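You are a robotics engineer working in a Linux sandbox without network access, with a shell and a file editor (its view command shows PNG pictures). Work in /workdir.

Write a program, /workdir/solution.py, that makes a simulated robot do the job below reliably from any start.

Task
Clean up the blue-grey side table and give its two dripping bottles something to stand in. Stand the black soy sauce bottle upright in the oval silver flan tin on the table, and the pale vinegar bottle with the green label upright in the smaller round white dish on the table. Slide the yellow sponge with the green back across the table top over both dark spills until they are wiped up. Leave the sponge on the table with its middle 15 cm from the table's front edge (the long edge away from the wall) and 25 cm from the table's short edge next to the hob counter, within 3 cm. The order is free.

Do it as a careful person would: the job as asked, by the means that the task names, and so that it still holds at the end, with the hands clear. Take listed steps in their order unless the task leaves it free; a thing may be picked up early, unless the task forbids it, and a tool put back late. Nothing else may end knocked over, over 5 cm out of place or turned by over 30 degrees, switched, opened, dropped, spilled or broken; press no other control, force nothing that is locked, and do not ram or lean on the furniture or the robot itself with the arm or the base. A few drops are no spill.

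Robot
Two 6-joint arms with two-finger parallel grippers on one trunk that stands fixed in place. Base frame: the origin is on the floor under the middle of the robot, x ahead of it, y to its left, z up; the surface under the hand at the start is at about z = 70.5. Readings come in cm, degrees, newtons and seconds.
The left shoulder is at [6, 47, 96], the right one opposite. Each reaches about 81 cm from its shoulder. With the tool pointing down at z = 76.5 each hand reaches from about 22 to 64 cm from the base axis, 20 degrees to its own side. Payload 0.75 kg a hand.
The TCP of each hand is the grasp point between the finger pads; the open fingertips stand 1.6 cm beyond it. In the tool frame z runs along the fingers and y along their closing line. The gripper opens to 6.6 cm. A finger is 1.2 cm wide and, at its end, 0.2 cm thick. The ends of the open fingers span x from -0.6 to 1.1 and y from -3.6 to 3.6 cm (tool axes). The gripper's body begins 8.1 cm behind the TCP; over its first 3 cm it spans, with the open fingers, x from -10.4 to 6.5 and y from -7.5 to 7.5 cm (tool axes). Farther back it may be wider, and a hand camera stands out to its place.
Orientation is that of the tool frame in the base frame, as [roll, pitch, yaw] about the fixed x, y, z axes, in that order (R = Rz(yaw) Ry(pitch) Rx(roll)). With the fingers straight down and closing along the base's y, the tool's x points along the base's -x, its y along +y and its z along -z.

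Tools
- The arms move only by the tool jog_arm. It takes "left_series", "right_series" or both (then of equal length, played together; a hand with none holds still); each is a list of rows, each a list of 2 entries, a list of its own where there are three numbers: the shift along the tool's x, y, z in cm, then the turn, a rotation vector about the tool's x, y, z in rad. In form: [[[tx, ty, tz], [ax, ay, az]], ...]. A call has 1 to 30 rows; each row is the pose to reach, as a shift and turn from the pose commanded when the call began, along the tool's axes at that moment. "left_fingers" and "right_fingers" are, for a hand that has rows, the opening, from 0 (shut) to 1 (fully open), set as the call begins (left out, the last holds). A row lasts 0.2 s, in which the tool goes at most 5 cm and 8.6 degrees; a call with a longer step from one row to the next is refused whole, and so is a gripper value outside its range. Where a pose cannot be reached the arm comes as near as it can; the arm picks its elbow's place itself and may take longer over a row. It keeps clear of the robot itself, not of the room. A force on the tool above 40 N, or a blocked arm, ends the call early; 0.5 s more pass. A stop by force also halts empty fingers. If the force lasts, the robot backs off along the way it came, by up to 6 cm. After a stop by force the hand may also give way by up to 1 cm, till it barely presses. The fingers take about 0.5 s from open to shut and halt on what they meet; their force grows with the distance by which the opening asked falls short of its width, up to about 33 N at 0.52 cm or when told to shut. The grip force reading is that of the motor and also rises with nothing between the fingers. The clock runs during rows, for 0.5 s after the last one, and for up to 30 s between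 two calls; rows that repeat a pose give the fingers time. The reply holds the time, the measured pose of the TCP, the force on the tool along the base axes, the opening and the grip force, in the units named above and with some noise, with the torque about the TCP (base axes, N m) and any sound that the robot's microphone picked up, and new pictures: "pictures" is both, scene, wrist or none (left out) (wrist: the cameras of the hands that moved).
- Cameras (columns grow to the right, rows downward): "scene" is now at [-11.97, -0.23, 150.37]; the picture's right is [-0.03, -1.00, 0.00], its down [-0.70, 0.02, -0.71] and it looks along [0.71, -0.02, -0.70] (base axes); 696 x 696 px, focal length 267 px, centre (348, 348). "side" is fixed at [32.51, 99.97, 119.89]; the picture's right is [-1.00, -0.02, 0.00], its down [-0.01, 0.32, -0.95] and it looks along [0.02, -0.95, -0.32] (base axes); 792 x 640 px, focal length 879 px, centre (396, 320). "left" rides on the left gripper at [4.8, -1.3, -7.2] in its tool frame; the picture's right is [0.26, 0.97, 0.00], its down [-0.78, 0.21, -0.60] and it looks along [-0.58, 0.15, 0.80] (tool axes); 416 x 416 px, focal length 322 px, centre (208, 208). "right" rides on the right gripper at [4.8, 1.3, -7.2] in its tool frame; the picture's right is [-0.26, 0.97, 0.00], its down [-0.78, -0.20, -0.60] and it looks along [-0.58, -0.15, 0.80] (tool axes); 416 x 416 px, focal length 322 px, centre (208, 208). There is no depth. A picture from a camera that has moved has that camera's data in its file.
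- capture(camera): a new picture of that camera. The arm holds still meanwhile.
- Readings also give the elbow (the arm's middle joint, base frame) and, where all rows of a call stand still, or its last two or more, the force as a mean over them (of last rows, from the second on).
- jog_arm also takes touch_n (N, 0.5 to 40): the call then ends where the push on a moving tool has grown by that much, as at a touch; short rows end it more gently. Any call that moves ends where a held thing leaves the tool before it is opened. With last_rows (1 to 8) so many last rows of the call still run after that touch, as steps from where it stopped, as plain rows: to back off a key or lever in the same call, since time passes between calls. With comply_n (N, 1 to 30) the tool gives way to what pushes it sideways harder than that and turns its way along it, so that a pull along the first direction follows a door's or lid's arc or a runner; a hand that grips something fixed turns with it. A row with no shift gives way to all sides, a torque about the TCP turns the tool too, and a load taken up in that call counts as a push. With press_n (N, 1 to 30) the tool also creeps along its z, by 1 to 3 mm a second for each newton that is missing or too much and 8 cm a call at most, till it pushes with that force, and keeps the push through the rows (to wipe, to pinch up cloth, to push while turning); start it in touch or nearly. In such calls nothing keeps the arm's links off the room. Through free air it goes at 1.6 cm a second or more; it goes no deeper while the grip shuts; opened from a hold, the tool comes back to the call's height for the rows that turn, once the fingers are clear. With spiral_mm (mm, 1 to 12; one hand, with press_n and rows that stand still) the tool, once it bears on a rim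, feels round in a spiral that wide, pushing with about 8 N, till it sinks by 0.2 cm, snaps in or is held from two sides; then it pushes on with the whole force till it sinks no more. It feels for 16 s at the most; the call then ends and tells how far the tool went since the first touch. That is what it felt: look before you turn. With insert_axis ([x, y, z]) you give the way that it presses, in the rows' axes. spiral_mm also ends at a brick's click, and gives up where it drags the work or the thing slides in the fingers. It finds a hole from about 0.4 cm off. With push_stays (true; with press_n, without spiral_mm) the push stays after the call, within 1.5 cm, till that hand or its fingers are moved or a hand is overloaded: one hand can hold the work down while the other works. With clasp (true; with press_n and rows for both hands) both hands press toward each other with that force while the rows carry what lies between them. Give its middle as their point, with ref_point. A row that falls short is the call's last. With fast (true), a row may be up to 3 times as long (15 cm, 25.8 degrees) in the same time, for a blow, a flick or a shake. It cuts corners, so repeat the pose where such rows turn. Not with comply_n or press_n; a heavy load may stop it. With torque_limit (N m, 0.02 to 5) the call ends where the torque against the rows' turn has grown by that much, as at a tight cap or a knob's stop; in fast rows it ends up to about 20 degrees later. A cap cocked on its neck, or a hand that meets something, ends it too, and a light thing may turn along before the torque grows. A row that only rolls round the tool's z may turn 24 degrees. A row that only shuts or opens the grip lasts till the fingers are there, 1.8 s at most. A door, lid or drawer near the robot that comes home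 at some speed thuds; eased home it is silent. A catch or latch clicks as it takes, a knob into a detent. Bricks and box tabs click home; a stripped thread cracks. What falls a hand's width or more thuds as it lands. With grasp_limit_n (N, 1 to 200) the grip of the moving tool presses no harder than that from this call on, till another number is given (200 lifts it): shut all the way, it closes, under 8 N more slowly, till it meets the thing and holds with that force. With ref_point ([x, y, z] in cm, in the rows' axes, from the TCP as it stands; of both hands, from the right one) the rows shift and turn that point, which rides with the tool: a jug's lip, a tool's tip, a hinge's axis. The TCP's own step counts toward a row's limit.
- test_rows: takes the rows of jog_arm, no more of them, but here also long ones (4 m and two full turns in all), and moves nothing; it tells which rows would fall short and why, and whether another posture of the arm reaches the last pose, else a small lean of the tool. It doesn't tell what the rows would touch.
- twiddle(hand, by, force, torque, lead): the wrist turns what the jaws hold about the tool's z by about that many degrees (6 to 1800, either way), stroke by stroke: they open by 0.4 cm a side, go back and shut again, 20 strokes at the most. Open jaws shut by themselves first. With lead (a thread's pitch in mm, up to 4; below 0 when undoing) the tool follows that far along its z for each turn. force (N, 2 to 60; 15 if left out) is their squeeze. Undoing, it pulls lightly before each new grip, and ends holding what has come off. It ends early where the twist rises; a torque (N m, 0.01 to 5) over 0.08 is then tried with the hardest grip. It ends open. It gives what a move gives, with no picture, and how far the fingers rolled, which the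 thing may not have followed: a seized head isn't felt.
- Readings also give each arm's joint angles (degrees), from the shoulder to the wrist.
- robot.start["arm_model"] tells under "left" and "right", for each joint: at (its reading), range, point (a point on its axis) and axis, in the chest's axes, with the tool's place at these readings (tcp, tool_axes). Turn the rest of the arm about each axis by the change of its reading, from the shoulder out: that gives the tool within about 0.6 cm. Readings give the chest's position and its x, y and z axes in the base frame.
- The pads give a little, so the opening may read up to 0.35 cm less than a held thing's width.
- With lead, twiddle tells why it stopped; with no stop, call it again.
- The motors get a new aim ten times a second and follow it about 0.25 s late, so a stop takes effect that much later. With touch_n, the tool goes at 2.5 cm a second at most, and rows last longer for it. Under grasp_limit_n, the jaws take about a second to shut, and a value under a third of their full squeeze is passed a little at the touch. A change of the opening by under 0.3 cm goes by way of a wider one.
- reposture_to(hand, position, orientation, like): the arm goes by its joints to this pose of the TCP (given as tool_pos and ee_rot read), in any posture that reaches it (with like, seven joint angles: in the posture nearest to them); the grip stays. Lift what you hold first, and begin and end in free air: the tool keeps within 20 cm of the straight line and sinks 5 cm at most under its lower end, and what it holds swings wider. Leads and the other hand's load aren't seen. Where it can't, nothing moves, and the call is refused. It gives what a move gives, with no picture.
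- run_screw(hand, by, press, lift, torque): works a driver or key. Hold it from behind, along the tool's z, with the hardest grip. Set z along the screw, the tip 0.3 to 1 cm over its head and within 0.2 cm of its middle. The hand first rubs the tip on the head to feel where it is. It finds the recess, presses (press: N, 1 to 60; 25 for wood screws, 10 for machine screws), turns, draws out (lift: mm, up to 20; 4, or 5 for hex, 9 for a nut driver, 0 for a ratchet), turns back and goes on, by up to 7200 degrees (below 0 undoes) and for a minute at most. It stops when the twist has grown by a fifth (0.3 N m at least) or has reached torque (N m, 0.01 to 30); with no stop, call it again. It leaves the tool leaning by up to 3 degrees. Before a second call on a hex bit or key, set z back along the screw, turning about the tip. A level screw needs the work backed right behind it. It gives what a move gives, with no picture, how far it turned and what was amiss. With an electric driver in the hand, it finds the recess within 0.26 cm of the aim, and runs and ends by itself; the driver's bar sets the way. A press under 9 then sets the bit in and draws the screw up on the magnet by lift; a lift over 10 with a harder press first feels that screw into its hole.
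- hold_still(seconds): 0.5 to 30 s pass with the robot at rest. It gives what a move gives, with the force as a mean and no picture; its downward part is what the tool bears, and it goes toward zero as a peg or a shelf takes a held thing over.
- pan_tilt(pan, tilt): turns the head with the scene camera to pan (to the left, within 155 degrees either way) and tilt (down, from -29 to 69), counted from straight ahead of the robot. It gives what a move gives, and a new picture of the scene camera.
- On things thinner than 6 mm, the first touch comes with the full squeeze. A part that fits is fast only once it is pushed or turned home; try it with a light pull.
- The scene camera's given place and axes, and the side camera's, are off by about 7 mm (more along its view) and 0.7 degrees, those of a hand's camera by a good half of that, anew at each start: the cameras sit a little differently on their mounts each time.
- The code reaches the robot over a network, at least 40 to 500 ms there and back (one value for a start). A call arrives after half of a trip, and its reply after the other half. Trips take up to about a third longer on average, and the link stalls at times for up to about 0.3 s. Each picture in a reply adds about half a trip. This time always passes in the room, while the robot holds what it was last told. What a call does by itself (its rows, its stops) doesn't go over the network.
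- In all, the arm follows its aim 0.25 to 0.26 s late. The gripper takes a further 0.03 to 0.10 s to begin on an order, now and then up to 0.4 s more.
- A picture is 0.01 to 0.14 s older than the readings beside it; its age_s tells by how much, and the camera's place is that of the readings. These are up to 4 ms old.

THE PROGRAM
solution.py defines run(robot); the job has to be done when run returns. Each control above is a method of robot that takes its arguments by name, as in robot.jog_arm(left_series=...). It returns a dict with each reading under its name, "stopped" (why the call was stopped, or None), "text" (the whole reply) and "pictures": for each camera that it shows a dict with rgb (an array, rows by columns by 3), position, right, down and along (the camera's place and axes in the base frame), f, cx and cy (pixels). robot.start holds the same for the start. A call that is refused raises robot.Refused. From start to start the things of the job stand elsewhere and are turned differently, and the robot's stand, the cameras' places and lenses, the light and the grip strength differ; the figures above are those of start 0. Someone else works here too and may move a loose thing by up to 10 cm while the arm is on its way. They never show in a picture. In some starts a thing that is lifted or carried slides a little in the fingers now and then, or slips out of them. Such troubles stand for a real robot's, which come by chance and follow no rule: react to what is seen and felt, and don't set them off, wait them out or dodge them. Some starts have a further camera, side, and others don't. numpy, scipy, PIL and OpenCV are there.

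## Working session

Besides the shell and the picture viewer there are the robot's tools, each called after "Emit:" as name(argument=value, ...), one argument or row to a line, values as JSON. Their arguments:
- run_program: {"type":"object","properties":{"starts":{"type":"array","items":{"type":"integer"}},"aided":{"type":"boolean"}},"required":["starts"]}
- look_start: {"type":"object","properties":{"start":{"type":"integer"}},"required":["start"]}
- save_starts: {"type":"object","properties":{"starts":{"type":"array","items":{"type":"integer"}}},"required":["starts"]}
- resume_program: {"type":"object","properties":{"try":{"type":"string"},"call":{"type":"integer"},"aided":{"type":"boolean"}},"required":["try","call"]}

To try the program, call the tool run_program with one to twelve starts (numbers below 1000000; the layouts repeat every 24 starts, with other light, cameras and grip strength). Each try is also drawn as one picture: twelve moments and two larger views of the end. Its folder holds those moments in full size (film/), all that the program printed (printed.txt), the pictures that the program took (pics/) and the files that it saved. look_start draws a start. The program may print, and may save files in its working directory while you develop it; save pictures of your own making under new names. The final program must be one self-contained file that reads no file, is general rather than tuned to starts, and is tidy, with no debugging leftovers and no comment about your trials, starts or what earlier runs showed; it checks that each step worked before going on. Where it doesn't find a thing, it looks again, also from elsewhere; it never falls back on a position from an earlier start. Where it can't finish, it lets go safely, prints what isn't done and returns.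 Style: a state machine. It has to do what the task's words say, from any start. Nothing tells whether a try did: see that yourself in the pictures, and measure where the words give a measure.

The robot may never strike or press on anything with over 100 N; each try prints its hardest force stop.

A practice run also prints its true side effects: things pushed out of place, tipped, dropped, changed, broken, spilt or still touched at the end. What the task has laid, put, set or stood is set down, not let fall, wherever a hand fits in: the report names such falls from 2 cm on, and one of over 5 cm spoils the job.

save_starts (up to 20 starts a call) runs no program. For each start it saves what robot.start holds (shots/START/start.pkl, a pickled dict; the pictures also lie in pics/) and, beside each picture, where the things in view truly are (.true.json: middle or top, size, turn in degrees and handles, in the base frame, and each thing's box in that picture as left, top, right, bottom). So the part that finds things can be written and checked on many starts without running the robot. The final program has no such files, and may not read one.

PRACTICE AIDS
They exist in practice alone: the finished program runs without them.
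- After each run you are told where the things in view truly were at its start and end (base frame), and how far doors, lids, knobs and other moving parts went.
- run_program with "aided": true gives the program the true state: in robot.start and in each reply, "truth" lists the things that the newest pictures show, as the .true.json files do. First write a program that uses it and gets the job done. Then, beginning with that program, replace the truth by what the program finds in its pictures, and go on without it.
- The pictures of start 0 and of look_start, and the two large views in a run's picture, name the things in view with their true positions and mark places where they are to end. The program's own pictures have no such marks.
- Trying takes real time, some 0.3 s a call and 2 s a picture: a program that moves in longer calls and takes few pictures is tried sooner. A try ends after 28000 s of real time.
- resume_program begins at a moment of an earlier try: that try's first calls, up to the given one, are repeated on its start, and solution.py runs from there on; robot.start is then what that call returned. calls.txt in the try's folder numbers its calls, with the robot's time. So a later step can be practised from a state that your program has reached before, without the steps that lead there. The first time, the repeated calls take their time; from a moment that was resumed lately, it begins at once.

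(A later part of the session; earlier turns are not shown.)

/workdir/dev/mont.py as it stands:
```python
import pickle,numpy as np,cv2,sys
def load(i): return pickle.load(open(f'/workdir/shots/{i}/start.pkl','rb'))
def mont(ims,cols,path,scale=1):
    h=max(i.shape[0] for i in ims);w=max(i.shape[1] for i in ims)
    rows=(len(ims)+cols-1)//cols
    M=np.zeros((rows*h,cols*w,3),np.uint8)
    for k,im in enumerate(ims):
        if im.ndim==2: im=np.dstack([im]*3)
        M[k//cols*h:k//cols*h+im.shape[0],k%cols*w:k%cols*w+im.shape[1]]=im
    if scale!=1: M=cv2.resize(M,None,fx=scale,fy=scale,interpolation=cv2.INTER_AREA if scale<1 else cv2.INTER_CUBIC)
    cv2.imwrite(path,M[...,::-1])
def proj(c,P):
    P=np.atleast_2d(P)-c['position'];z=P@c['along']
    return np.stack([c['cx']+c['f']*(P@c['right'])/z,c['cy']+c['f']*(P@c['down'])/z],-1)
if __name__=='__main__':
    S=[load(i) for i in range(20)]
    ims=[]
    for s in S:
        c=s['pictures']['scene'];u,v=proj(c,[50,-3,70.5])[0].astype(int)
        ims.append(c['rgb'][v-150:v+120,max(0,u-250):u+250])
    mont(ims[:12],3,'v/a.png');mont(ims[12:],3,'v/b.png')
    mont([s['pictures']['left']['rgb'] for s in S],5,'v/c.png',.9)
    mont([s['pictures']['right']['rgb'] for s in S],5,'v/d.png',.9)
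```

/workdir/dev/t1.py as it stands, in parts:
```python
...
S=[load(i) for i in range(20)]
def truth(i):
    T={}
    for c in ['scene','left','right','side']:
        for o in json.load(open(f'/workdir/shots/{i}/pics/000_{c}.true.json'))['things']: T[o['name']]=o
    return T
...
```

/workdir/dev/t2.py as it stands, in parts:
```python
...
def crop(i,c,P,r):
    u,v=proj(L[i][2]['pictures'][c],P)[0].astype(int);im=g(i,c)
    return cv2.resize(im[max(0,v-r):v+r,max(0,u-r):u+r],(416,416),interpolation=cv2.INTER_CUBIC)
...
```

View /workdir/v/a.png

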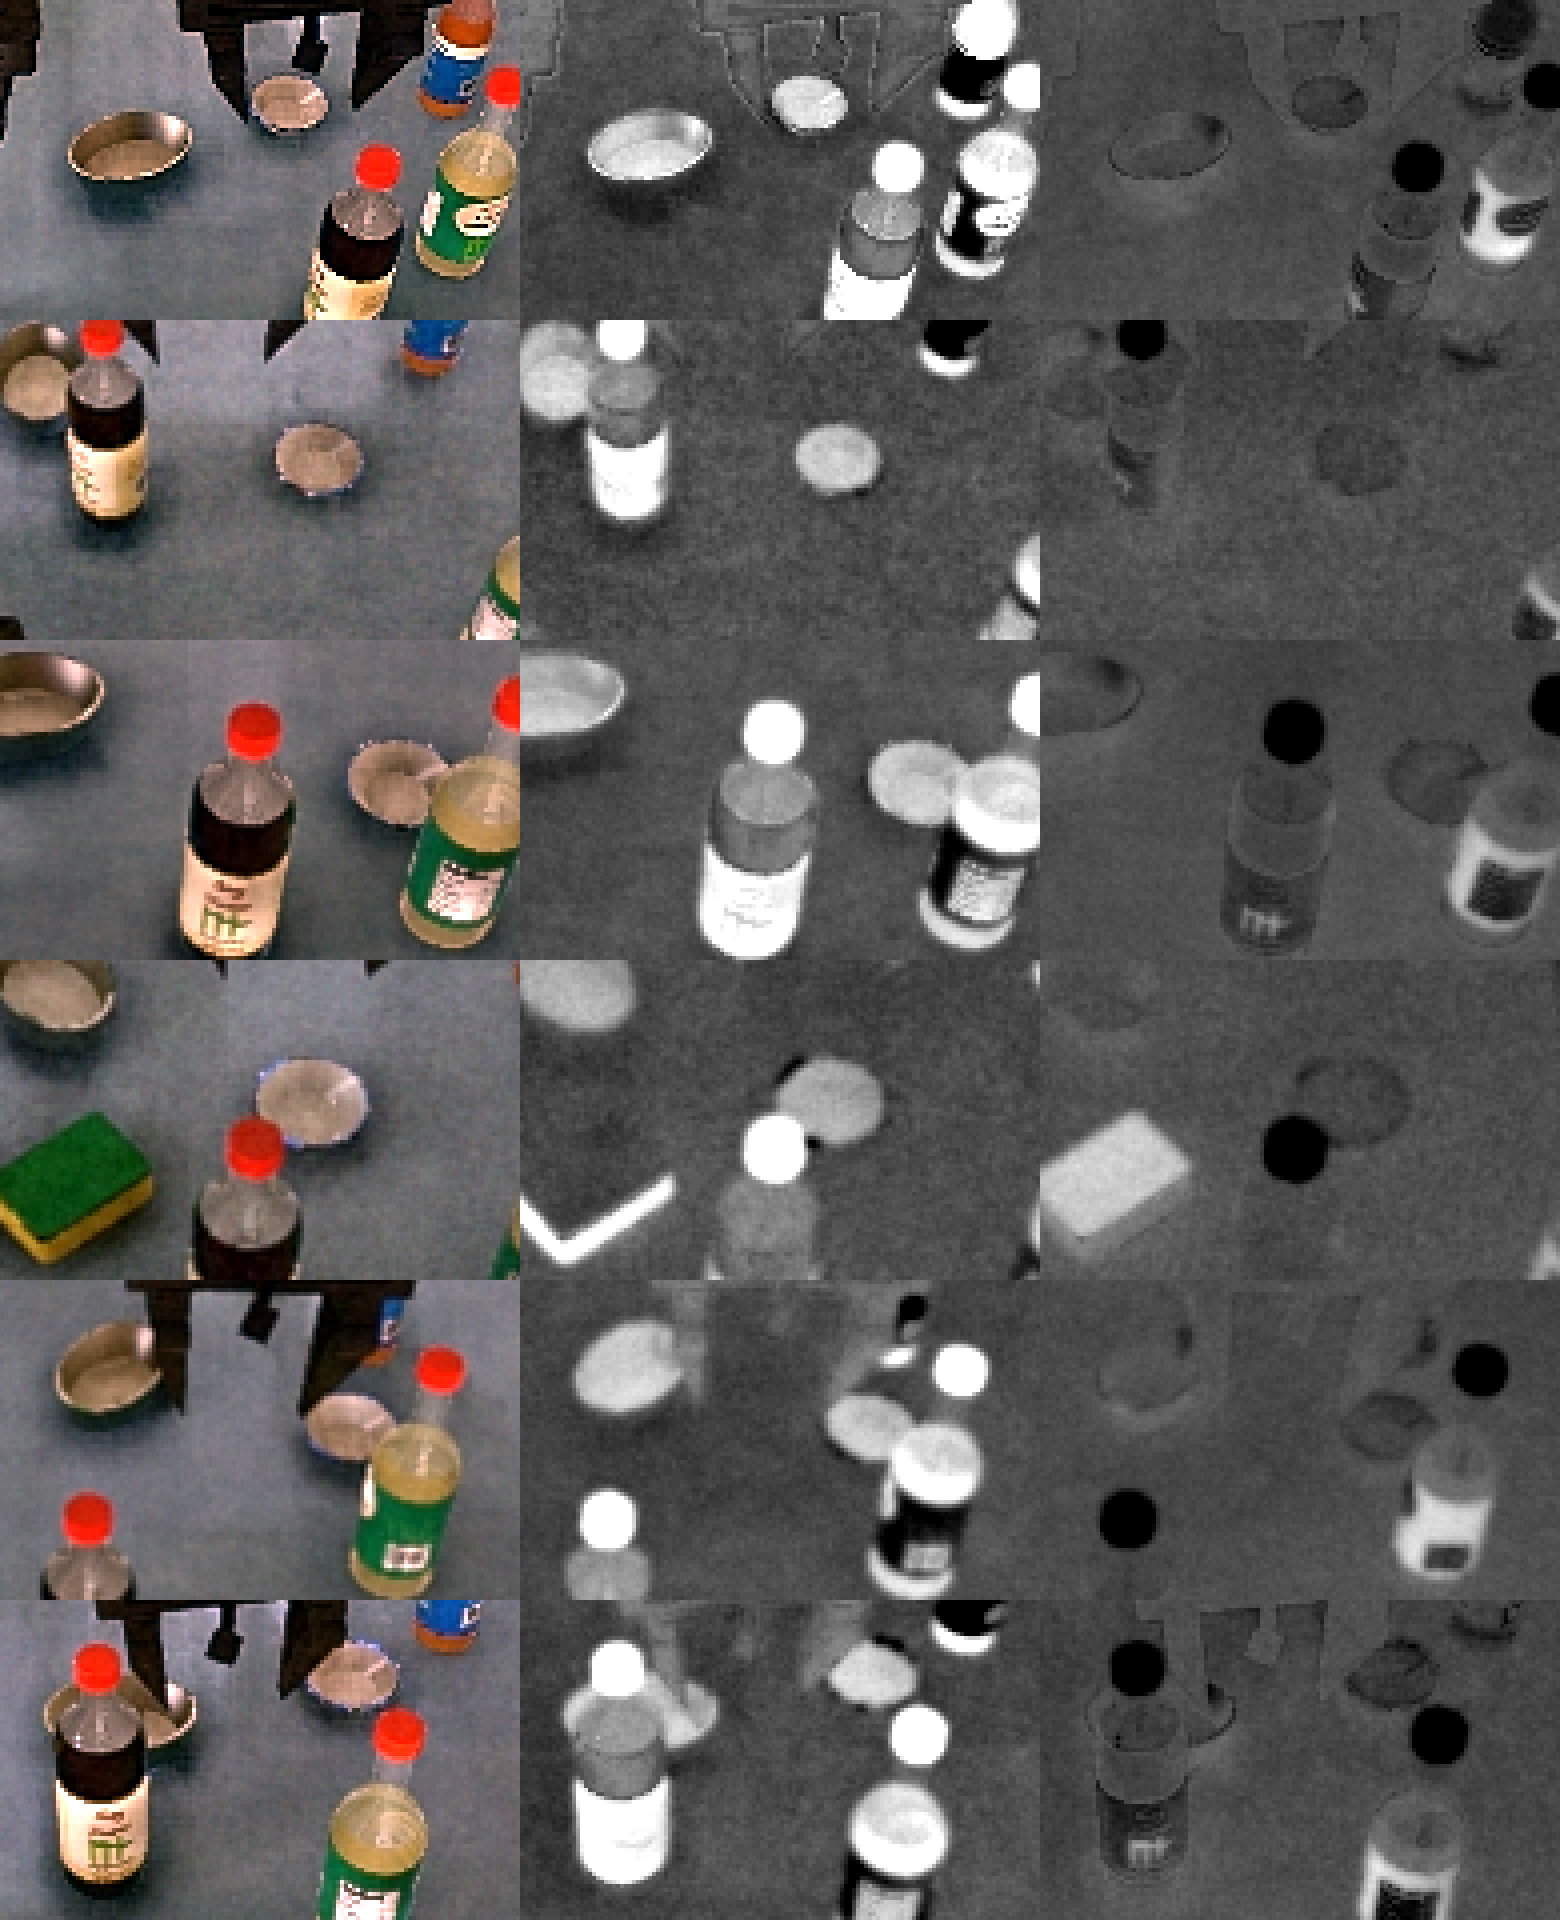

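```bash
cd /workdir/dev; cat > t4.py <<'E'
from t1 import *
from kin0 import *
ims=[]
L=pickle.load(open('/workdir/runs/002_start0/log.pkl','rb'))
for s,h in [(S[0],'left'),(S[5],'left'),(S[8],'right'),(L[8][2],'right')]:
    c=s['pictures'][h];R=Rot.from_euler('xyz',s[h+'_ee_rot'],degrees=True).as_matrix();p=np.array(s[h+'_tool_pos'])
    im=cv2.resize((255*(c['rgb']/255)**.5).astype(np.uint8),None,fx=2,fy=2,interpolation=cv2.INTER_CUBIC)
    for P in [[x,y,1.6] for x in(-.6,.6) for y in (-3.3,3.3)]+[[0,0,0]]:
        u,v=proj(c,p+R@P)[0]*2;cv2.circle(im,(int(u),int(v)),3,(255,0,0),-1)
    ims.append(im[130:])
mont(ims,2,'/workdir/v/a.png')
np.set_printoptions(precision=4)
for h in('left','right'):
    A=[]
    for s in S:
        c=s['pictures'][h];R=Rot.from_euler('xyz',s[h+'_ee_rot'],degrees=True).as_matrix();p=np.array(s[h+'_tool_pos'])
        A.append(np.r_[R.T@(c['position']-p),R.T@c['right'],R.T@c['down'],R.T@c['along']])
    print(h,np.mean(A,0),np.std(A,0))
# bottles rectified on plane through axis
ims=[]
for i in [2,6,8,17]:
    T=truth(i);c=S[i]['pictures']['side']
    for n in ['soy sauce bottle','cane vinegar bottle']:
        b=np.array(T[n]['centre']);d=b-c['position'];e=np.array([d[1],-d[0],0]);e/=np.linalg.norm(e)
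        a,z=np.meshgrid(np.arange(-4,4,1/30),np.arange(24,-3,-1/30))
        P=np.array([b[0],b[1],70.5])+a[...,None]*e+z[...,None]*[0,0,1]
        uv=proj(c,P.reshape(-1,3)).reshape(*a.shape,2).astype(np.float32)-.5
        im=np.clip(cv2.remap(c['rgb'],uv[...,0],uv[...,1],cv2.INTER_CUBIC)*1.5,0,255).astype(np.uint8)
        for k in range(0,23): cv2.line(im,(0,(24-k)*30),(25 if k%5 else 60,(24-k)*30),(255,0,255),1)
        ims.append(im)
mont(ims,8,'/workdir/v/b.png')
E
python3 t4.py
```

```text
left [ 4.8318 -1.29   -7.2027  0.2561  0.9666  0.     -0.7756  0.2055 -0.5968 -0.5769  0.1528  0.8024] [0.0282 0.0279 0.0144 0.0009 0.0002 0.0012 0.0006 0.001  0.0009 0.0008 0.0012 0.0007]
right [ 4.8262  1.2904 -7.2303 -0.2558  0.9667 -0.0002 -0.7756 -0.2054 -0.5969 -0.5771 -0.1525  0.8023] [0.0796 0.0612 0.0157 0.0008 0.0002 0.0012 0.0005 0.001  0.0007 0.0007 0.0011 0.0005]
```

View /workdir/v/a.png

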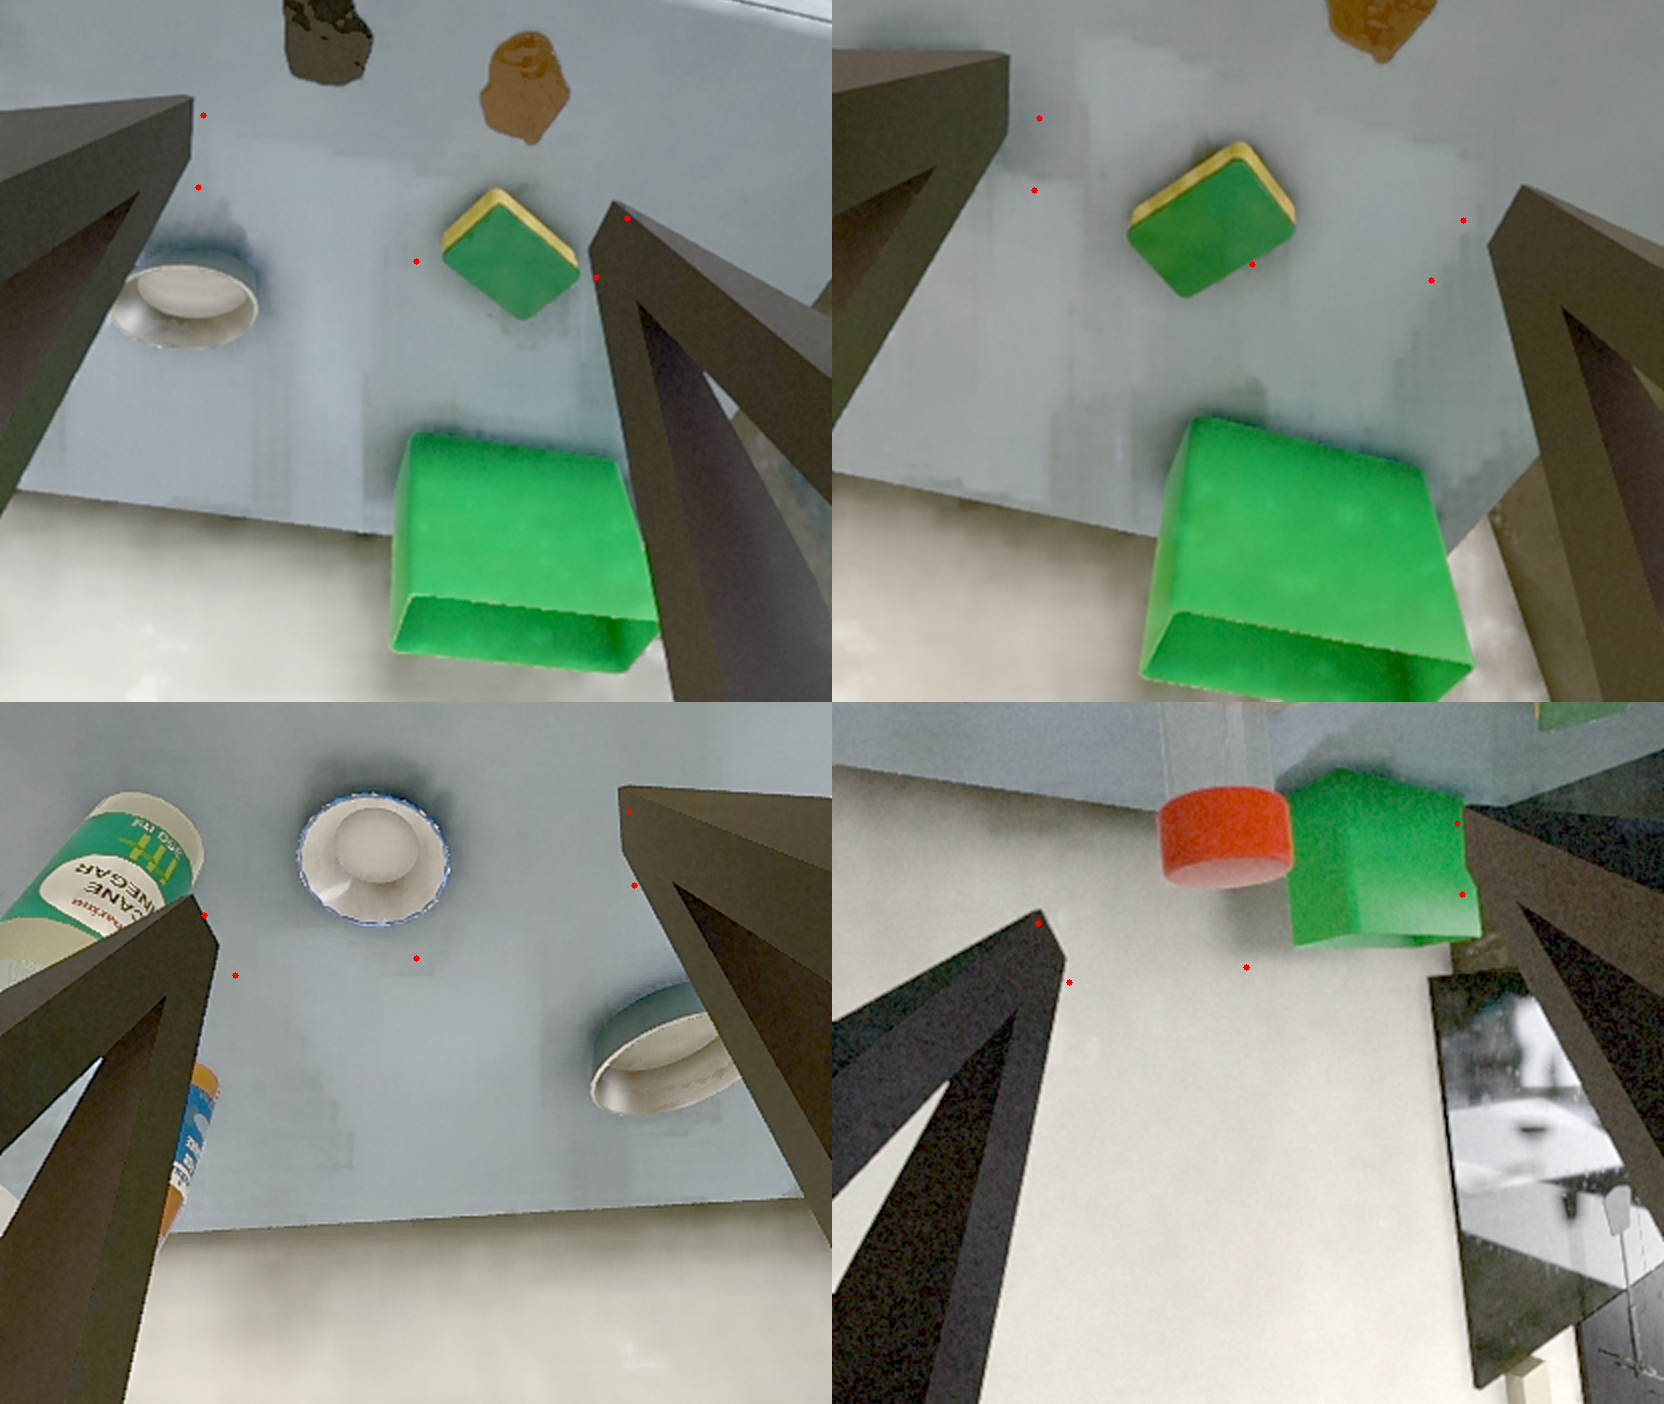

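View /workdir/v/b.png

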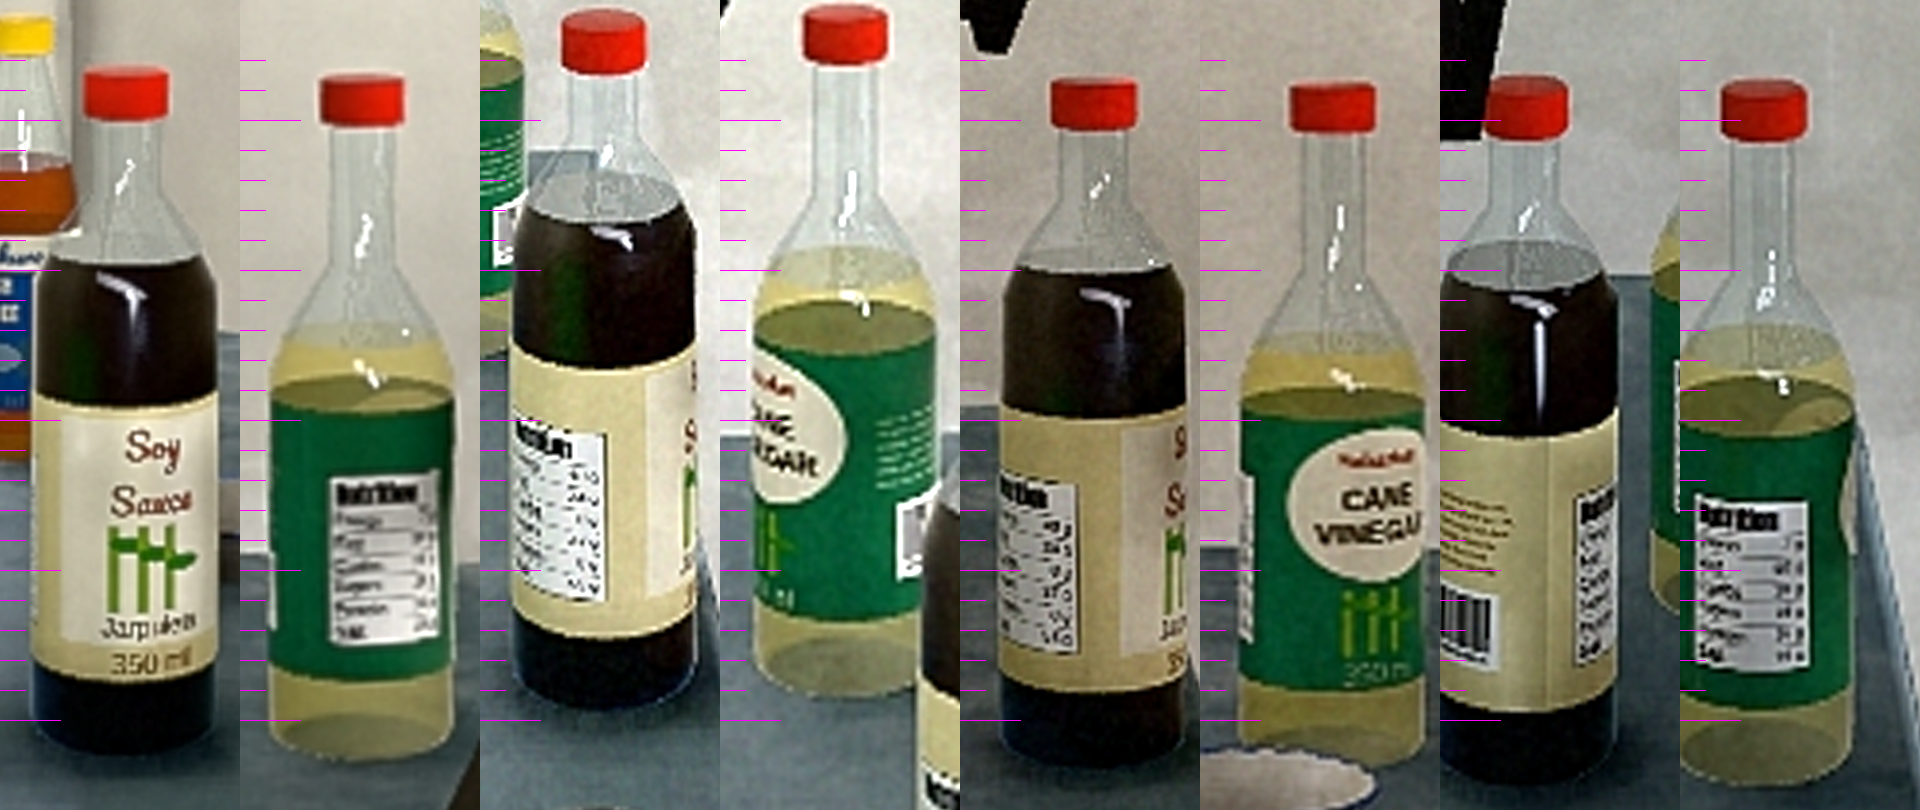

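```bash
cd /workdir/dev; cat > t5.py <<'E'
from t1 import *
from kin0 import *
L=pickle.load(open('/workdir/runs/002_start0/log.pkl','rb'))
def rect(s,h,c,ax,g=.45):
    R=Rot.from_euler('xyz',s[h+'_ee_rot'],degrees=True).as_matrix();p=np.array(s[h+'_tool_pos'])
    a,z=np.meshgrid(np.arange(-16,16,1/16),np.arange(-26,4,1/16))
    P=p+a[...,None]*R[:,ax]+z[...,None]*R[:,2]
    uv=proj(c,P.reshape(-1,3)).reshape(*a.shape,2).astype(np.float32)-.5
    im=(255*(cv2.remap(c['rgb'],uv[...,0],uv[...,1],cv2.INTER_CUBIC)/255)**g).astype(np.uint8)
    for k in range(-15,16,5):
        for j in range(-25,4,5): cv2.circle(im,((k+16)*16,(j+26)*16),4 if k==j==0 else 2,(255,0,0),-1)
    return im
mont([rect(L[21][2],'left',L[22][2]['pictures']['side'],1),rect(L[36][2],'right',L[38][2]['pictures']['side'],0),rect(S[8],'right',S[8]['pictures']['side'],0),rect(S[13],'right',S[13]['pictures']['side'],0),rect(L[76][2],'right',L[78][2]['pictures']['side'],0),rect(S[10],'right',S[10]['pictures']['scene'],1)],3,'/workdir/v/a.png')
c=S[0]['pictures']['side'];s=S[0]['pictures']['scene']
def ray(c,u,v): return c['along']+c['right']*(u-c['cx'])/c['f']+c['down']*(v-c['cy'])/c['f']
a=ray(c,580,480);b=ray(s,348,454);A=np.array([[a[0],-b[0]],[a[2],-b[2]]]);t=np.linalg.solve(A,(s['position']-c['position'])[[0,2]]);print(c['position']+t[0]*a)
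E
python3 t5.py
```

```text
[17.85 32.08 82.17]
```

View /workdir/v/a.png

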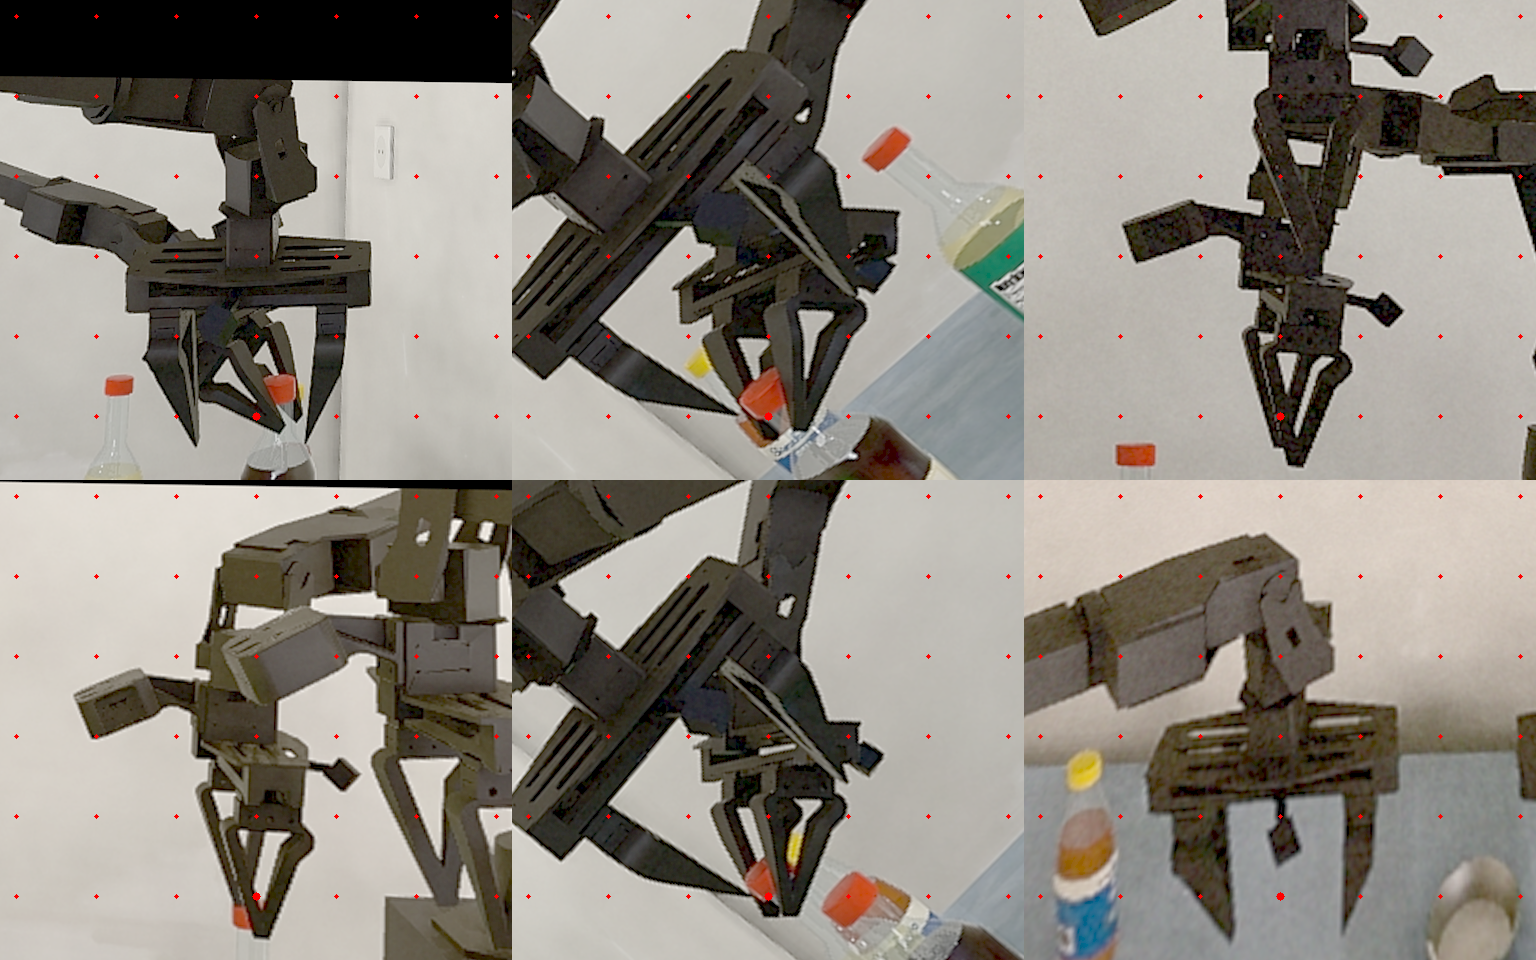

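```bash
mkdir -p /workdir/parts; cd /workdir/parts; cat > 00_head.py <<'E'
"""Stand two bottles in their vessels, wipe up the spills and leave the sponge at its mark.

The scene camera finds everything on the table and guides a bottle's foot into its vessel;
the hand cameras guide the grasps. Lengths are in cm and angles in degrees, in the base frame.
"""
from collections import Counter, namedtuple
from dataclasses import dataclass, field
from functools import partial

import cv2
import numpy as np
from scipy import ndimage, sparse
from scipy.sparse.csgraph import dijkstra
from scipy.spatial.transform import Rotation

TABLE_Z = 70.5
TABLE_DEPTH, TABLE_LENGTH = 62.0, 110.0
MARK_FROM_FRONT, MARK_FROM_HOB_SIDE = 15.0, 25.0
DECK_FRONT, DECK_TOP = 18.5, 83.0

BOTTLE_RADIUS, BOTTLE_HEIGHT = 3.1, 22.0
CAP_RADIUS, CAP_HEIGHT = 1.45, 1.5
CAP_LEVEL = BOTTLE_HEIGHT - CAP_HEIGHT / 2
LABEL_LOW, LABEL_HIGH = 2.6, 11.4
SPONGE_LENGTH, SPONGE_WIDTH, SPONGE_HEIGHT = 9.0, 6.0, 3.2

Vessel = namedtuple("Vessel", "half_length half_width height seat")
VESSELS = {"tin": Vessel(6.05, 3.95, 3.55, 0.4), "dish": Vessel(3.65, 3.65, 2.3, 1.0)}
VESSEL_OF = {"soy": "tin", "vinegar": "dish"}
HANDS = ("left", "right")
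UP = np.array([0.0, 0.0, 1.0])


# ---------------------------------------------------------------- geometry

def norm(v):
    return np.linalg.norm(v, axis=-1)


def unit(v):
    return v / np.maximum(norm(v), 1e-9)[..., None]


def turn(vector):
    """The rotation matrix of a rotation vector given in degrees."""
    return Rotation.from_rotvec(vector, degrees=True).as_matrix()


def turn_vector(rot):
    return Rotation.from_matrix(rot).as_rotvec(degrees=True)


def heading(v):
    return float(np.degrees(np.arctan2(v[1], v[0])))


def lean_of(axis):
    return float(np.degrees(np.arccos(np.clip(axis[2], -1, 1))))


def wrap(angle, period=360.0):
    return (angle + period / 2) % period - period / 2


def at_height(point, z):
    return np.array([point[0], point[1], z], float)


def ellipse(a, b, z, count=48, middle=0.0, half_arc=180.0):
    t = np.radians(middle + half_arc * np.linspace(-1, 1, count, endpoint=half_arc < 180))
    return np.stack([a * np.cos(t), b * np.sin(t), np.full(count, float(z))], 1)


def box(half_x, half_y, levels):
    signs = ((1, 1), (1, -1), (-1, -1), (-1, 1))
    return np.array([[i * half_x, j * half_y, z] for z in levels for i, j in signs], float)


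@dataclass
class Pose:
    pos: np.ndarray
    rot: np.ndarray = field(default_factory=lambda: np.eye(3))

    def world(self, points):
        return self.pos + np.asarray(points, float) @ self.rot.T

    def local(self, points):
        return (np.asarray(points, float) - self.pos) @ self.rot

    def shifted(self, shift):
        return Pose(self.pos + shift, self.rot)

    def inverse(self):
        return Pose(-self.pos @ self.rot, self.rot.T)

    def __matmul__(self, other):
        return Pose(self.world(other.pos), self.rot @ other.rot)

    @property
    def yaw(self):
        return heading(self.rot[:, 0])


E
cat > 10_view.py <<'E'
# ---------------------------------------------------------------- pictures and outline fitting

TONES = {
    "light": (1 / 3, 1 / 3, 1 / 3),
    "dark": (-1 / 3, -1 / 3, -1 / 3),
    "warm": (1, 0, -1),
    "cool": (-1, 0, 1),
    "red": (1, -1, 0),
    "green": (-1, 1, 0),
    "yellow": (0.5, 0.5, -1),
}

# A curve on a thing across which a tone rises by at least `contrast` toward the point(s) `inner`.
Edge = namedtuple("Edge", "tone contrast points inner")
# `seen` is the share of the outline that is in view, `support` the share of that which fits.
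Fit = namedtuple("Fit", "pose seen support")


def sample(image, pixels, mode=cv2.INTER_LINEAR):
    grid = np.asarray(pixels, np.float32).reshape(len(pixels), -1, 2)
    values = cv2.remap(image, grid[..., 0], grid[..., 1], mode, borderMode=cv2.BORDER_REPLICATE)
    return values.reshape(np.shape(pixels)[:-1] + image.shape[2:])


def grow(mask, pixels):
    kernel = cv2.getStructuringElement(cv2.MORPH_ELLIPSE, (2 * pixels + 1, 2 * pixels + 1))
    return cv2.dilate(mask.astype(np.uint8), kernel) > 0


def blobs(mask, least):
    """The pixels (column, row) of each connected patch, the largest first."""
    count, labels, stats, _ = cv2.connectedComponentsWithStats(mask.astype(np.uint8), connectivity=4)
    areas = stats[:, cv2.CC_STAT_AREA]
    order = sorted((i for i in range(1, count) if areas[i] >= least), key=lambda i: -areas[i])
    return [np.argwhere(labels == i)[:, ::-1].astype(float) for i in order]


class View:
    """A picture with its camera; its colours are scaled so that the table top is (1, 1, 1)."""

    def __init__(self, picture, camera=None, white=None):
        self.camera = camera or self.given_camera(picture)
        self.focal = picture["f"]
        self.centre = np.array([picture["cx"], picture["cy"]]) - 0.5
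        raw = cv2.GaussianBlur(np.asarray(picture["rgb"], np.float32), (0, 0), 0.6)
        self.shape = raw.shape[:2]
        self.rgb = raw / np.float32(self.table_colour(raw) if white is None else white)
        self.tones = {name: self.rgb @ np.float32(mix) for name, mix in TONES.items()}

    @staticmethod
    def given_camera(picture):
        axes = np.array([picture["right"], picture["down"], picture["along"]], float).T
        return Pose(np.array(picture["position"], float), Rotation.from_matrix(axes).as_matrix())

    def table_colour(self, raw):
        grid = np.array([[x, y, TABLE_Z] for x in range(32, 78, 2) for y in range(-40, 41, 2)])
        pixels = self.project(grid)
        pixels = pixels[self.inside(pixels)]
        colours = sample(raw, pixels) if len(pixels) > 20 else raw[::8, ::8].reshape(-1, 3)
        lit = colours[:, 2] >= 0.6 * np.percentile(colours[:, 2], 75)
        return np.maximum(np.median(colours[lit], 0), 5)

    def project(self, points):
        p = self.camera.local(points)
        return self.centre + self.focal * p[..., :2] / np.maximum(p[..., 2:], 1e-3)

    def rays(self, pixels):
        flat = (np.asarray(pixels) - self.centre) / self.focal
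        return np.concatenate([flat, np.ones_like(flat[..., :1])], -1) @ self.camera.rot.T

    def on_level(self, pixels, z):
        rays = self.rays(pixels)
        return self.camera.pos + rays * (z - self.camera.pos[2]) / np.minimum(rays[..., 2:], -1e-3)

    def scale(self, point):
        """Pixels per cm at a point."""
        return self.focal / max(self.camera.local(point)[2], 1.0)

    def inside(self, pixels, border=3):
        return np.all((pixels >= border) & (pixels <= np.array(self.shape[::-1]) - 1 - border), -1)

    def cover(self, *bodies):
        """The mask of the pixels that convex bodies, each given by its points, cover."""
        mask = np.zeros(self.shape, np.uint8)
        for points in bodies:
            points = points[self.camera.local(points)[:, 2] > 1]
            if len(points) > 2:
                hull = cv2.convexHull(np.int32(np.round(self.project(points) * 8)))
                cv2.fillConvexPoly(mask, hull, 1, shift=3)
        return mask > 0

    def colour(self, name):
        r, g, b = np.moveaxis(self.rgb, -1, 0)
        if name == "red":
            return (r > 3.3 * g) & (r > 3.3 * b) & (r > 0.45)
        if name == "green":
            return (g > 1.7 * r) & (g > 1.3 * b) & (g > 0.3)
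        if name == "yellow":
            return (g > 2.3 * b) & (r > g) & (r < 2 * g) & (g > 0.55)
        if name == "black":
            return np.maximum(np.maximum(r / 1.35, g), b) < 0.55
        raise ValueError(name)


def freedom(shift, tilt=(0, 0, 0)):
    """The ways in which a pose may change, each scaled to how far it is likely to."""
    moves = np.diag(np.concatenate([shift, tilt]).astype(float))
    return moves[moves.any(1)]


def trace(view, outline, pose, hidden):
    """Per edge: the edge, its visible points, their pixels and inward normals; and the share seen."""
    traced, total = [], 0
    for edge in outline(pose.local(view.camera.pos)):
        pixels = view.project(pose.world(edge.points))
        normals = unit(np.gradient(pixels, axis=0)[:, ::-1] * [1, -1])
        normals *= np.sign(np.sum(normals * (view.project(pose.world(edge.inner)) - pixels), 1))[:, None]
        keep = view.inside(pixels)
        if hidden is not None:
            keep &= sample(hidden.view(np.uint8), pixels, cv2.INTER_NEAREST) == 0
        total += len(keep)
        if keep.any():
            traced.append((edge, edge.points[keep], pixels[keep], normals[keep]))
    return traced, sum(len(t[1]) for t in traced) / max(total, 1)


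def rise(view, edge, pixels, normals):
    """How much the edge's tone rises across these pixels, in units of its least contrast."""
    tone, step = view.tones[edge.tone], normals[:, None]
    ahead, behind = (sample(tone, pixels + s * step, cv2.INTER_CUBIC) for s in (1, -1))
    return (ahead - behind) / edge.contrast


def best_shift(view, traced, reach):
    steps = np.arange(-np.ceil(reach), np.ceil(reach) + 1)
    shifts = np.stack(np.meshgrid(steps, steps), -1).reshape(-1, 2)
    score = sum(np.tanh(np.maximum(rise(view, edge, pixels[:, None] + shifts, normals), 0) / 3).sum(0)
                for edge, _, pixels, normals in traced)
    return shifts[np.argmax(score * (1 - 0.1 * (norm(shifts) / reach) ** 2))]


def match_edges(view, traced, shift, reach):
    """The outline's points for which an edge lies near, with that edge's pixel and normal."""
    steps = np.arange(-reach, reach + 0.1, 0.25)
    matches = []
    for edge, points, pixels, normals in traced:
        strength = rise(view, edge, (pixels + shift)[:, None] + steps[:, None] * normals[:, None], normals)
        peak = np.argmax(strength * (1 - 0.3 * (steps / reach) ** 2), 1)
        top = strength[np.arange(len(peak)), peak]
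        weight = np.maximum(strength - 0.6 * top[:, None], 0) * (np.abs(steps - steps[peak, None]) < 1.6)
        offset = weight @ steps / np.maximum(weight.sum(1), 1e-9)
        found = top > 1
        matches.append((points[found], (pixels + shift + offset[:, None] * normals)[found], normals[found]))
    return [np.concatenate(part) for part in zip(*matches)]


def fit_outline(view, outline, pose, moves, search=0, reaches=(3, 2, 2), hidden=None, slack=1.0):
    """Move a pose, within `moves`, until its outline lies on the picture's edges."""
    used, seen, support = np.zeros(len(moves)), 0.0, 0.0
    for reach in reaches:
        traced, seen = trace(view, outline, pose, hidden)
        if not traced:
            return Fit(pose, 0.0, 0.0)
        shift, search = best_shift(view, traced, search) if search else 0, 0
        points, targets, normals = match_edges(view, traced, shift, reach)
        if len(points) < 5:
            return Fit(pose, seen, 0.0)
        for tolerance in (50.0, reach, reach / 2, slack / 2):
            world = pose.world(points)
            pixels = view.project(world)
            miss = np.sum(normals * (targets - pixels), 1)
            flow = moves[:, None, :3] + np.cross(np.radians(moves[:, None, 3:]), world - pose.pos)
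            slope = np.sum(normals * (view.project(world + 1e-3 * flow) - pixels), -1) / 1e-3
            weighted = slope / (1 + (miss / tolerance) ** 2) / slack ** 2
            step = np.linalg.solve(weighted @ slope.T + np.eye(len(moves)), weighted @ miss - used)
            used += step
            pose = Pose(pose.pos + step @ moves[:, :3], turn(step @ moves[:, 3:]) @ pose.rot)
        support = np.sum(np.abs(miss) < slack) / sum(len(t[1]) for t in traced)
    return Fit(pose, seen, float(support))


E
cat > 20_outlines.py <<'E'
# ---------------------------------------------------------------- outlines, as seen from `eye`

def table_outline(eye):
    a, b, c, d = box(TABLE_DEPTH / 2, TABLE_LENGTH / 2, [0])
    middle = np.zeros(3)
    return [Edge("cool", 0.08, np.linspace(a, b, 110)[2:-2], middle),
            Edge("cool", 0.1, np.linspace(b, c, 90)[2:-2], middle),
            Edge("light", 0.12, np.linspace(d, a, 90)[2:-2], middle)]


def flanks(eye, tone, contrast, radius, low, high, count):
    """The two side lines of an upright cylinder."""
    half_arc = np.degrees(np.arccos(min(radius / norm(eye[:2]), 1.0)))
    axis = np.linspace(low, high, count)[:, None] * UP
    return [Edge(tone, contrast, axis + side, axis) for side in ellipse(radius, radius, 0, 2, heading(eye), half_arc)]


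def bottle_outline(name, eye):
    def band(tone, contrast, level, side):
        points = ellipse(BOTTLE_RADIUS, BOTTLE_RADIUS, level, 20, heading(eye), 62)
        return Edge(tone, contrast, points, points + 0.2 * side * UP)

    if name == "soy":
        return [band("light", 0.3, LABEL_LOW, 1), band("light", 0.3, LABEL_HIGH, -1),
                *flanks(eye, "warm", 0.2, BOTTLE_RADIUS, LABEL_LOW + 0.5, LABEL_HIGH - 1, 16),
                *flanks(eye, "dark", 0.15, BOTTLE_RADIUS, LABEL_HIGH + 0.8, 14.5, 5)]
    return [band("green", 0.25, LABEL_LOW, 1), band("green", 0.25, LABEL_HIGH, -1),
            *flanks(eye, "green", 0.2, BOTTLE_RADIUS, LABEL_LOW + 0.5, LABEL_HIGH - 1, 16)]


def cap_outline(level, eye):
    """The red cap, its middle `level` above the origin."""
    edges = flanks(eye, "red", 0.15, CAP_RADIUS, level - 0.5, level + 0.5, 8)
    half_arc = np.degrees(np.arccos(min(CAP_RADIUS / norm(eye[:2]), 1.0)))
    for side in (-1, 1):
        z = level + side * CAP_HEIGHT / 2
        face_shows = side * (eye[2] - z) > 0
        arc = (heading(eye) + 180, 160 - half_arc) if face_shows else (heading(eye), max(half_arc - 20, 5))
        edges.append(Edge("red", 0.15, ellipse(CAP_RADIUS - 0.04, CAP_RADIUS - 0.04, z, 14, *arc), level * UP))
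    return edges


def capped_bottle_outline(name, eye):
    return bottle_outline(name, eye) + cap_outline(CAP_LEVEL, eye)


def vessel_outline(name, eye):
    vessel = VESSELS[name]
    return [Edge("warm", 0.1, ellipse(*vessel[:3], 64), vessel.height * UP)]


def sponge_outline(eye):
    corners = box(SPONGE_LENGTH / 2, SPONGE_WIDTH / 2, [0])
    edges = []
    for a, b in zip(corners, np.roll(corners, 1, 0)):
        side = np.linspace(a, b, int(3 * norm(a - b)))[3:-3]
        middle = (a + b) / 2
        level = SPONGE_PAD_LEVEL if (eye - middle) @ middle > 0 else SPONGE_HEIGHT - 0.1
        edges.append(Edge("green", 0.1, side + level * UP, SPONGE_HEIGHT * UP))
    return edges


SPONGE_PAD_LEVEL = 2.5

E
cd ../dev; cat > build.sh <<'E'
cat /workdir/parts/*.py > /workdir/dev/sol.py
E
sh build.sh; cat > common.py <<'E'
import json,pickle,glob,sys
from sol import *
from mont import mont,load
np.set_printoptions(precision=2,suppress=True,linewidth=170)
NAMES={'soy sauce bottle':'soy','cane vinegar bottle':'vinegar','flan mould':'tin','dipping dish':'dish','sponge':'sponge','side table top':'table'}
def tpose(o):
    if 'top' in o: return Pose(np.array(o['top']))
    if 'corners' in o:
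        c=np.array(o['corners'])[:,:2];e=max([c[1]-c[0],c[2]-c[1]],key=norm);yaw=heading(e)
    else: yaw=o.get('yaw',0)
    return Pose(at_height(o['centre'],70.5),turn(UP*yaw))
def truth(i):
    T={}
    for f in glob.glob(f'/workdir/shots/{i}/pics/*.true.json'):
        for o in json.load(open(f))['things']:
            if o['name'] in NAMES: T[NAMES[o['name']]]=tpose(o)
    return T
OUT={'soy':partial(capped_bottle_outline,'soy'),'vinegar':partial(capped_bottle_outline,'vinegar'),'tin':partial(vessel_outline,'tin'),'dish':partial(vessel_outline,'dish'),'sponge':sponge_outline,'table':table_outline}
def world_outline(T,eye):
    return [Edge(e.tone,e.contrast,p.world(e.points),p.world(e.inner)) for n,p in T.items() for e in OUT[n](p.local(eye))]
def draw(view,items,k=3,crop=None,gain=90):
    im=cv2.resize(np.clip(view.rgb*gain,0,255).astype(np.uint8),None,fx=k,fy=k,interpolation=cv2.INTER_CUBIC)
    for o,p in items:
        for e in o(p.local(view.camera.pos)):
            for u,v in (view.project(p.world(e.points))+.5)*k:
                if abs(u)<1e4 and abs(v)<1e4: cv2.circle(im,(int(u),int(v)),1,(255,0,255),-1)
    if crop is not None:
        (u,v),a,b=((view.project(crop[0]))*k).astype(int),int(crop[1]*k),int(crop[2]*k)
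        im=im[max(0,v-b):v+b,max(0,u-a):u+a]
    return im
def true_view(pic,T,search=6,rot=1,cam=None,hidden=None,reaches=(4,3,2,2),slack=1,shift=.7):
    v=View(pic,cam);c=Pose(v.camera.pos)
    Tl={n:c.inverse()@p for n,p in T.items()}
    f=fit_outline(v,partial(world_outline,Tl),c,freedom([shift]*3,[rot]*3),search,reaches,hidden,slack)
    old=v.camera;v.camera=c@f.pose.inverse()@v.camera
    return v,f,v.camera.pos-old.pos,turn_vector(v.camera.rot@old.rot.T)
E
cat > t6.py <<'E'
from common import *
res={};ims=[]
for i in range(20):
    T=truth(i);v,f,dp,dr=true_view(load(i)['pictures']['scene'],T);print(i,round(f.support,2),dp,dr)
    for n,p in T.items():
        tr,_=trace(v,OUT[n],p,None)
        for k,t in enumerate(tr):
            P,tg,nn=match_edges(v,[t],0,2)
            if len(P)>.4*len(t[1]): res.setdefault((n,k),[]).append(np.median(np.sum(nn*(tg-v.project(p.world(P))),1)))
    if i in(1,17): ims.append(draw(v,[(OUT[n],p) for n,p in T.items()],3,(T['table'].pos-[8,0,0],250,100)))
for k,r in res.items(): print(k,len(r),np.median(r).round(2),np.std(r).round(2),end=' | ')
mont(ims,1,'/workdir/v/a.png')
E
python3 t6.py
```

```text
0 0.82 [ 0.18  0.81 -0.03] [-0.05 -0.02  0.05]
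1 0.82 [-0.48 -0.1   1.08] [ 0.51  0.57 -0.7 ]
2 0.75 [-1.21  0.23  2.24] [-0.19 -0.03  0.06]
3 0.76 [-0.44  0.26  1.2 ] [-0.15  0.52 -0.2 ]
4 0.78 [-0.25  0.45  0.7 ] [0.06 0.33 0.04]
5 0.81 [-0.45  0.3   0.  ] [ 0.12  0.63 -0.87]
6 0.84 [-0.29 -0.04  0.95] [-0.14  0.45  0.38]
7 0.79 [-0.77  0.85  0.27] [ 0.07  0.26 -0.34]
8 0.73 [-0.47 -0.56  0.51] [-0.51  0.46  0.27]
9 0.75 [-0.72  1.    0.22] [ 0.24  0.77 -0.18]
10 0.81 [-0.3   0.16  0.07] [-0.65  0.04  0.94]
11 0.73 [0.14 0.8  0.39] [-0.17 -0.18 -0.1 ]
12 0.76 [-0.62  0.13  0.41] [ 0.18 -0.36 -0.33]
13 0.76 [-0.08 -0.02  0.  ] [-0.17 -0.02 -0.17]
14 0.84 [-0.18  0.46  0.21] [ 0.19  0.81 -0.33]
15 0.78 [-0.33  0.16  0.76] [-0.    0.2   0.48]
16 0.66 [0.14 0.07 1.03] [ 0.01 -0.   -0.11]
17 0.77 [-1.46 -0.1   0.8 ] [ 0.03  0.25 -0.84]
18 0.73 [-0.66  0.44  0.68] [-0.2   0.46 -0.37]
19 0.84 [0.35 0.19 0.76] [-0.17  0.52 -0.57]
('soy', 0) 20 -0.37 0.16 | ('soy', 1) 20 -0.26 0.12 | ('soy', 2) 20 -0.23 0.1 | ('soy', 3) 20 -0.12 0.23 | ('soy', 4) 20 0.22 0.45 | ('soy', 5) 20 0.34 0.17 | ('soy', 6) 20 -0.36 0.15 | ('soy', 7) 20 0.22 0.16 | ('soy', 8) 20 0.14 0.08 | ('soy', 9) 20 0.08 0.14 | ('tin', 0) 20 -0.52 0.14 | ('vinegar', 0) 20 0.09 0.25 | ('vinegar', 1) 20 -0.02 0.24 | ('vinegar', 2) 10 1.1 0.42 | ('vinegar', 4) 20 0.33 0.18 | ('vinegar', 5) 20 -0.39 0.21 | ('vinegar', 6) 20 0.49 0.18 | ('vinegar', 7) 20 -0.18 0.16 | ('dish', 0) 19 -0.11 0.15 | ('sponge', 0) 20 -0.04 0.41 | ('sponge', 1) 20 -0.46 0.31 | ('sponge', 2) 20 -0.38 0.48 | ('sponge', 3) 20 -0.04 0.4 | ('table', 0) 20 -0.16 0.2 | ('table', 1) 20 0.14 0.09 | ('table', 2) 20 0.23 0.1 | ('vinegar', 3) 14 0.09 0.77 | 
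```

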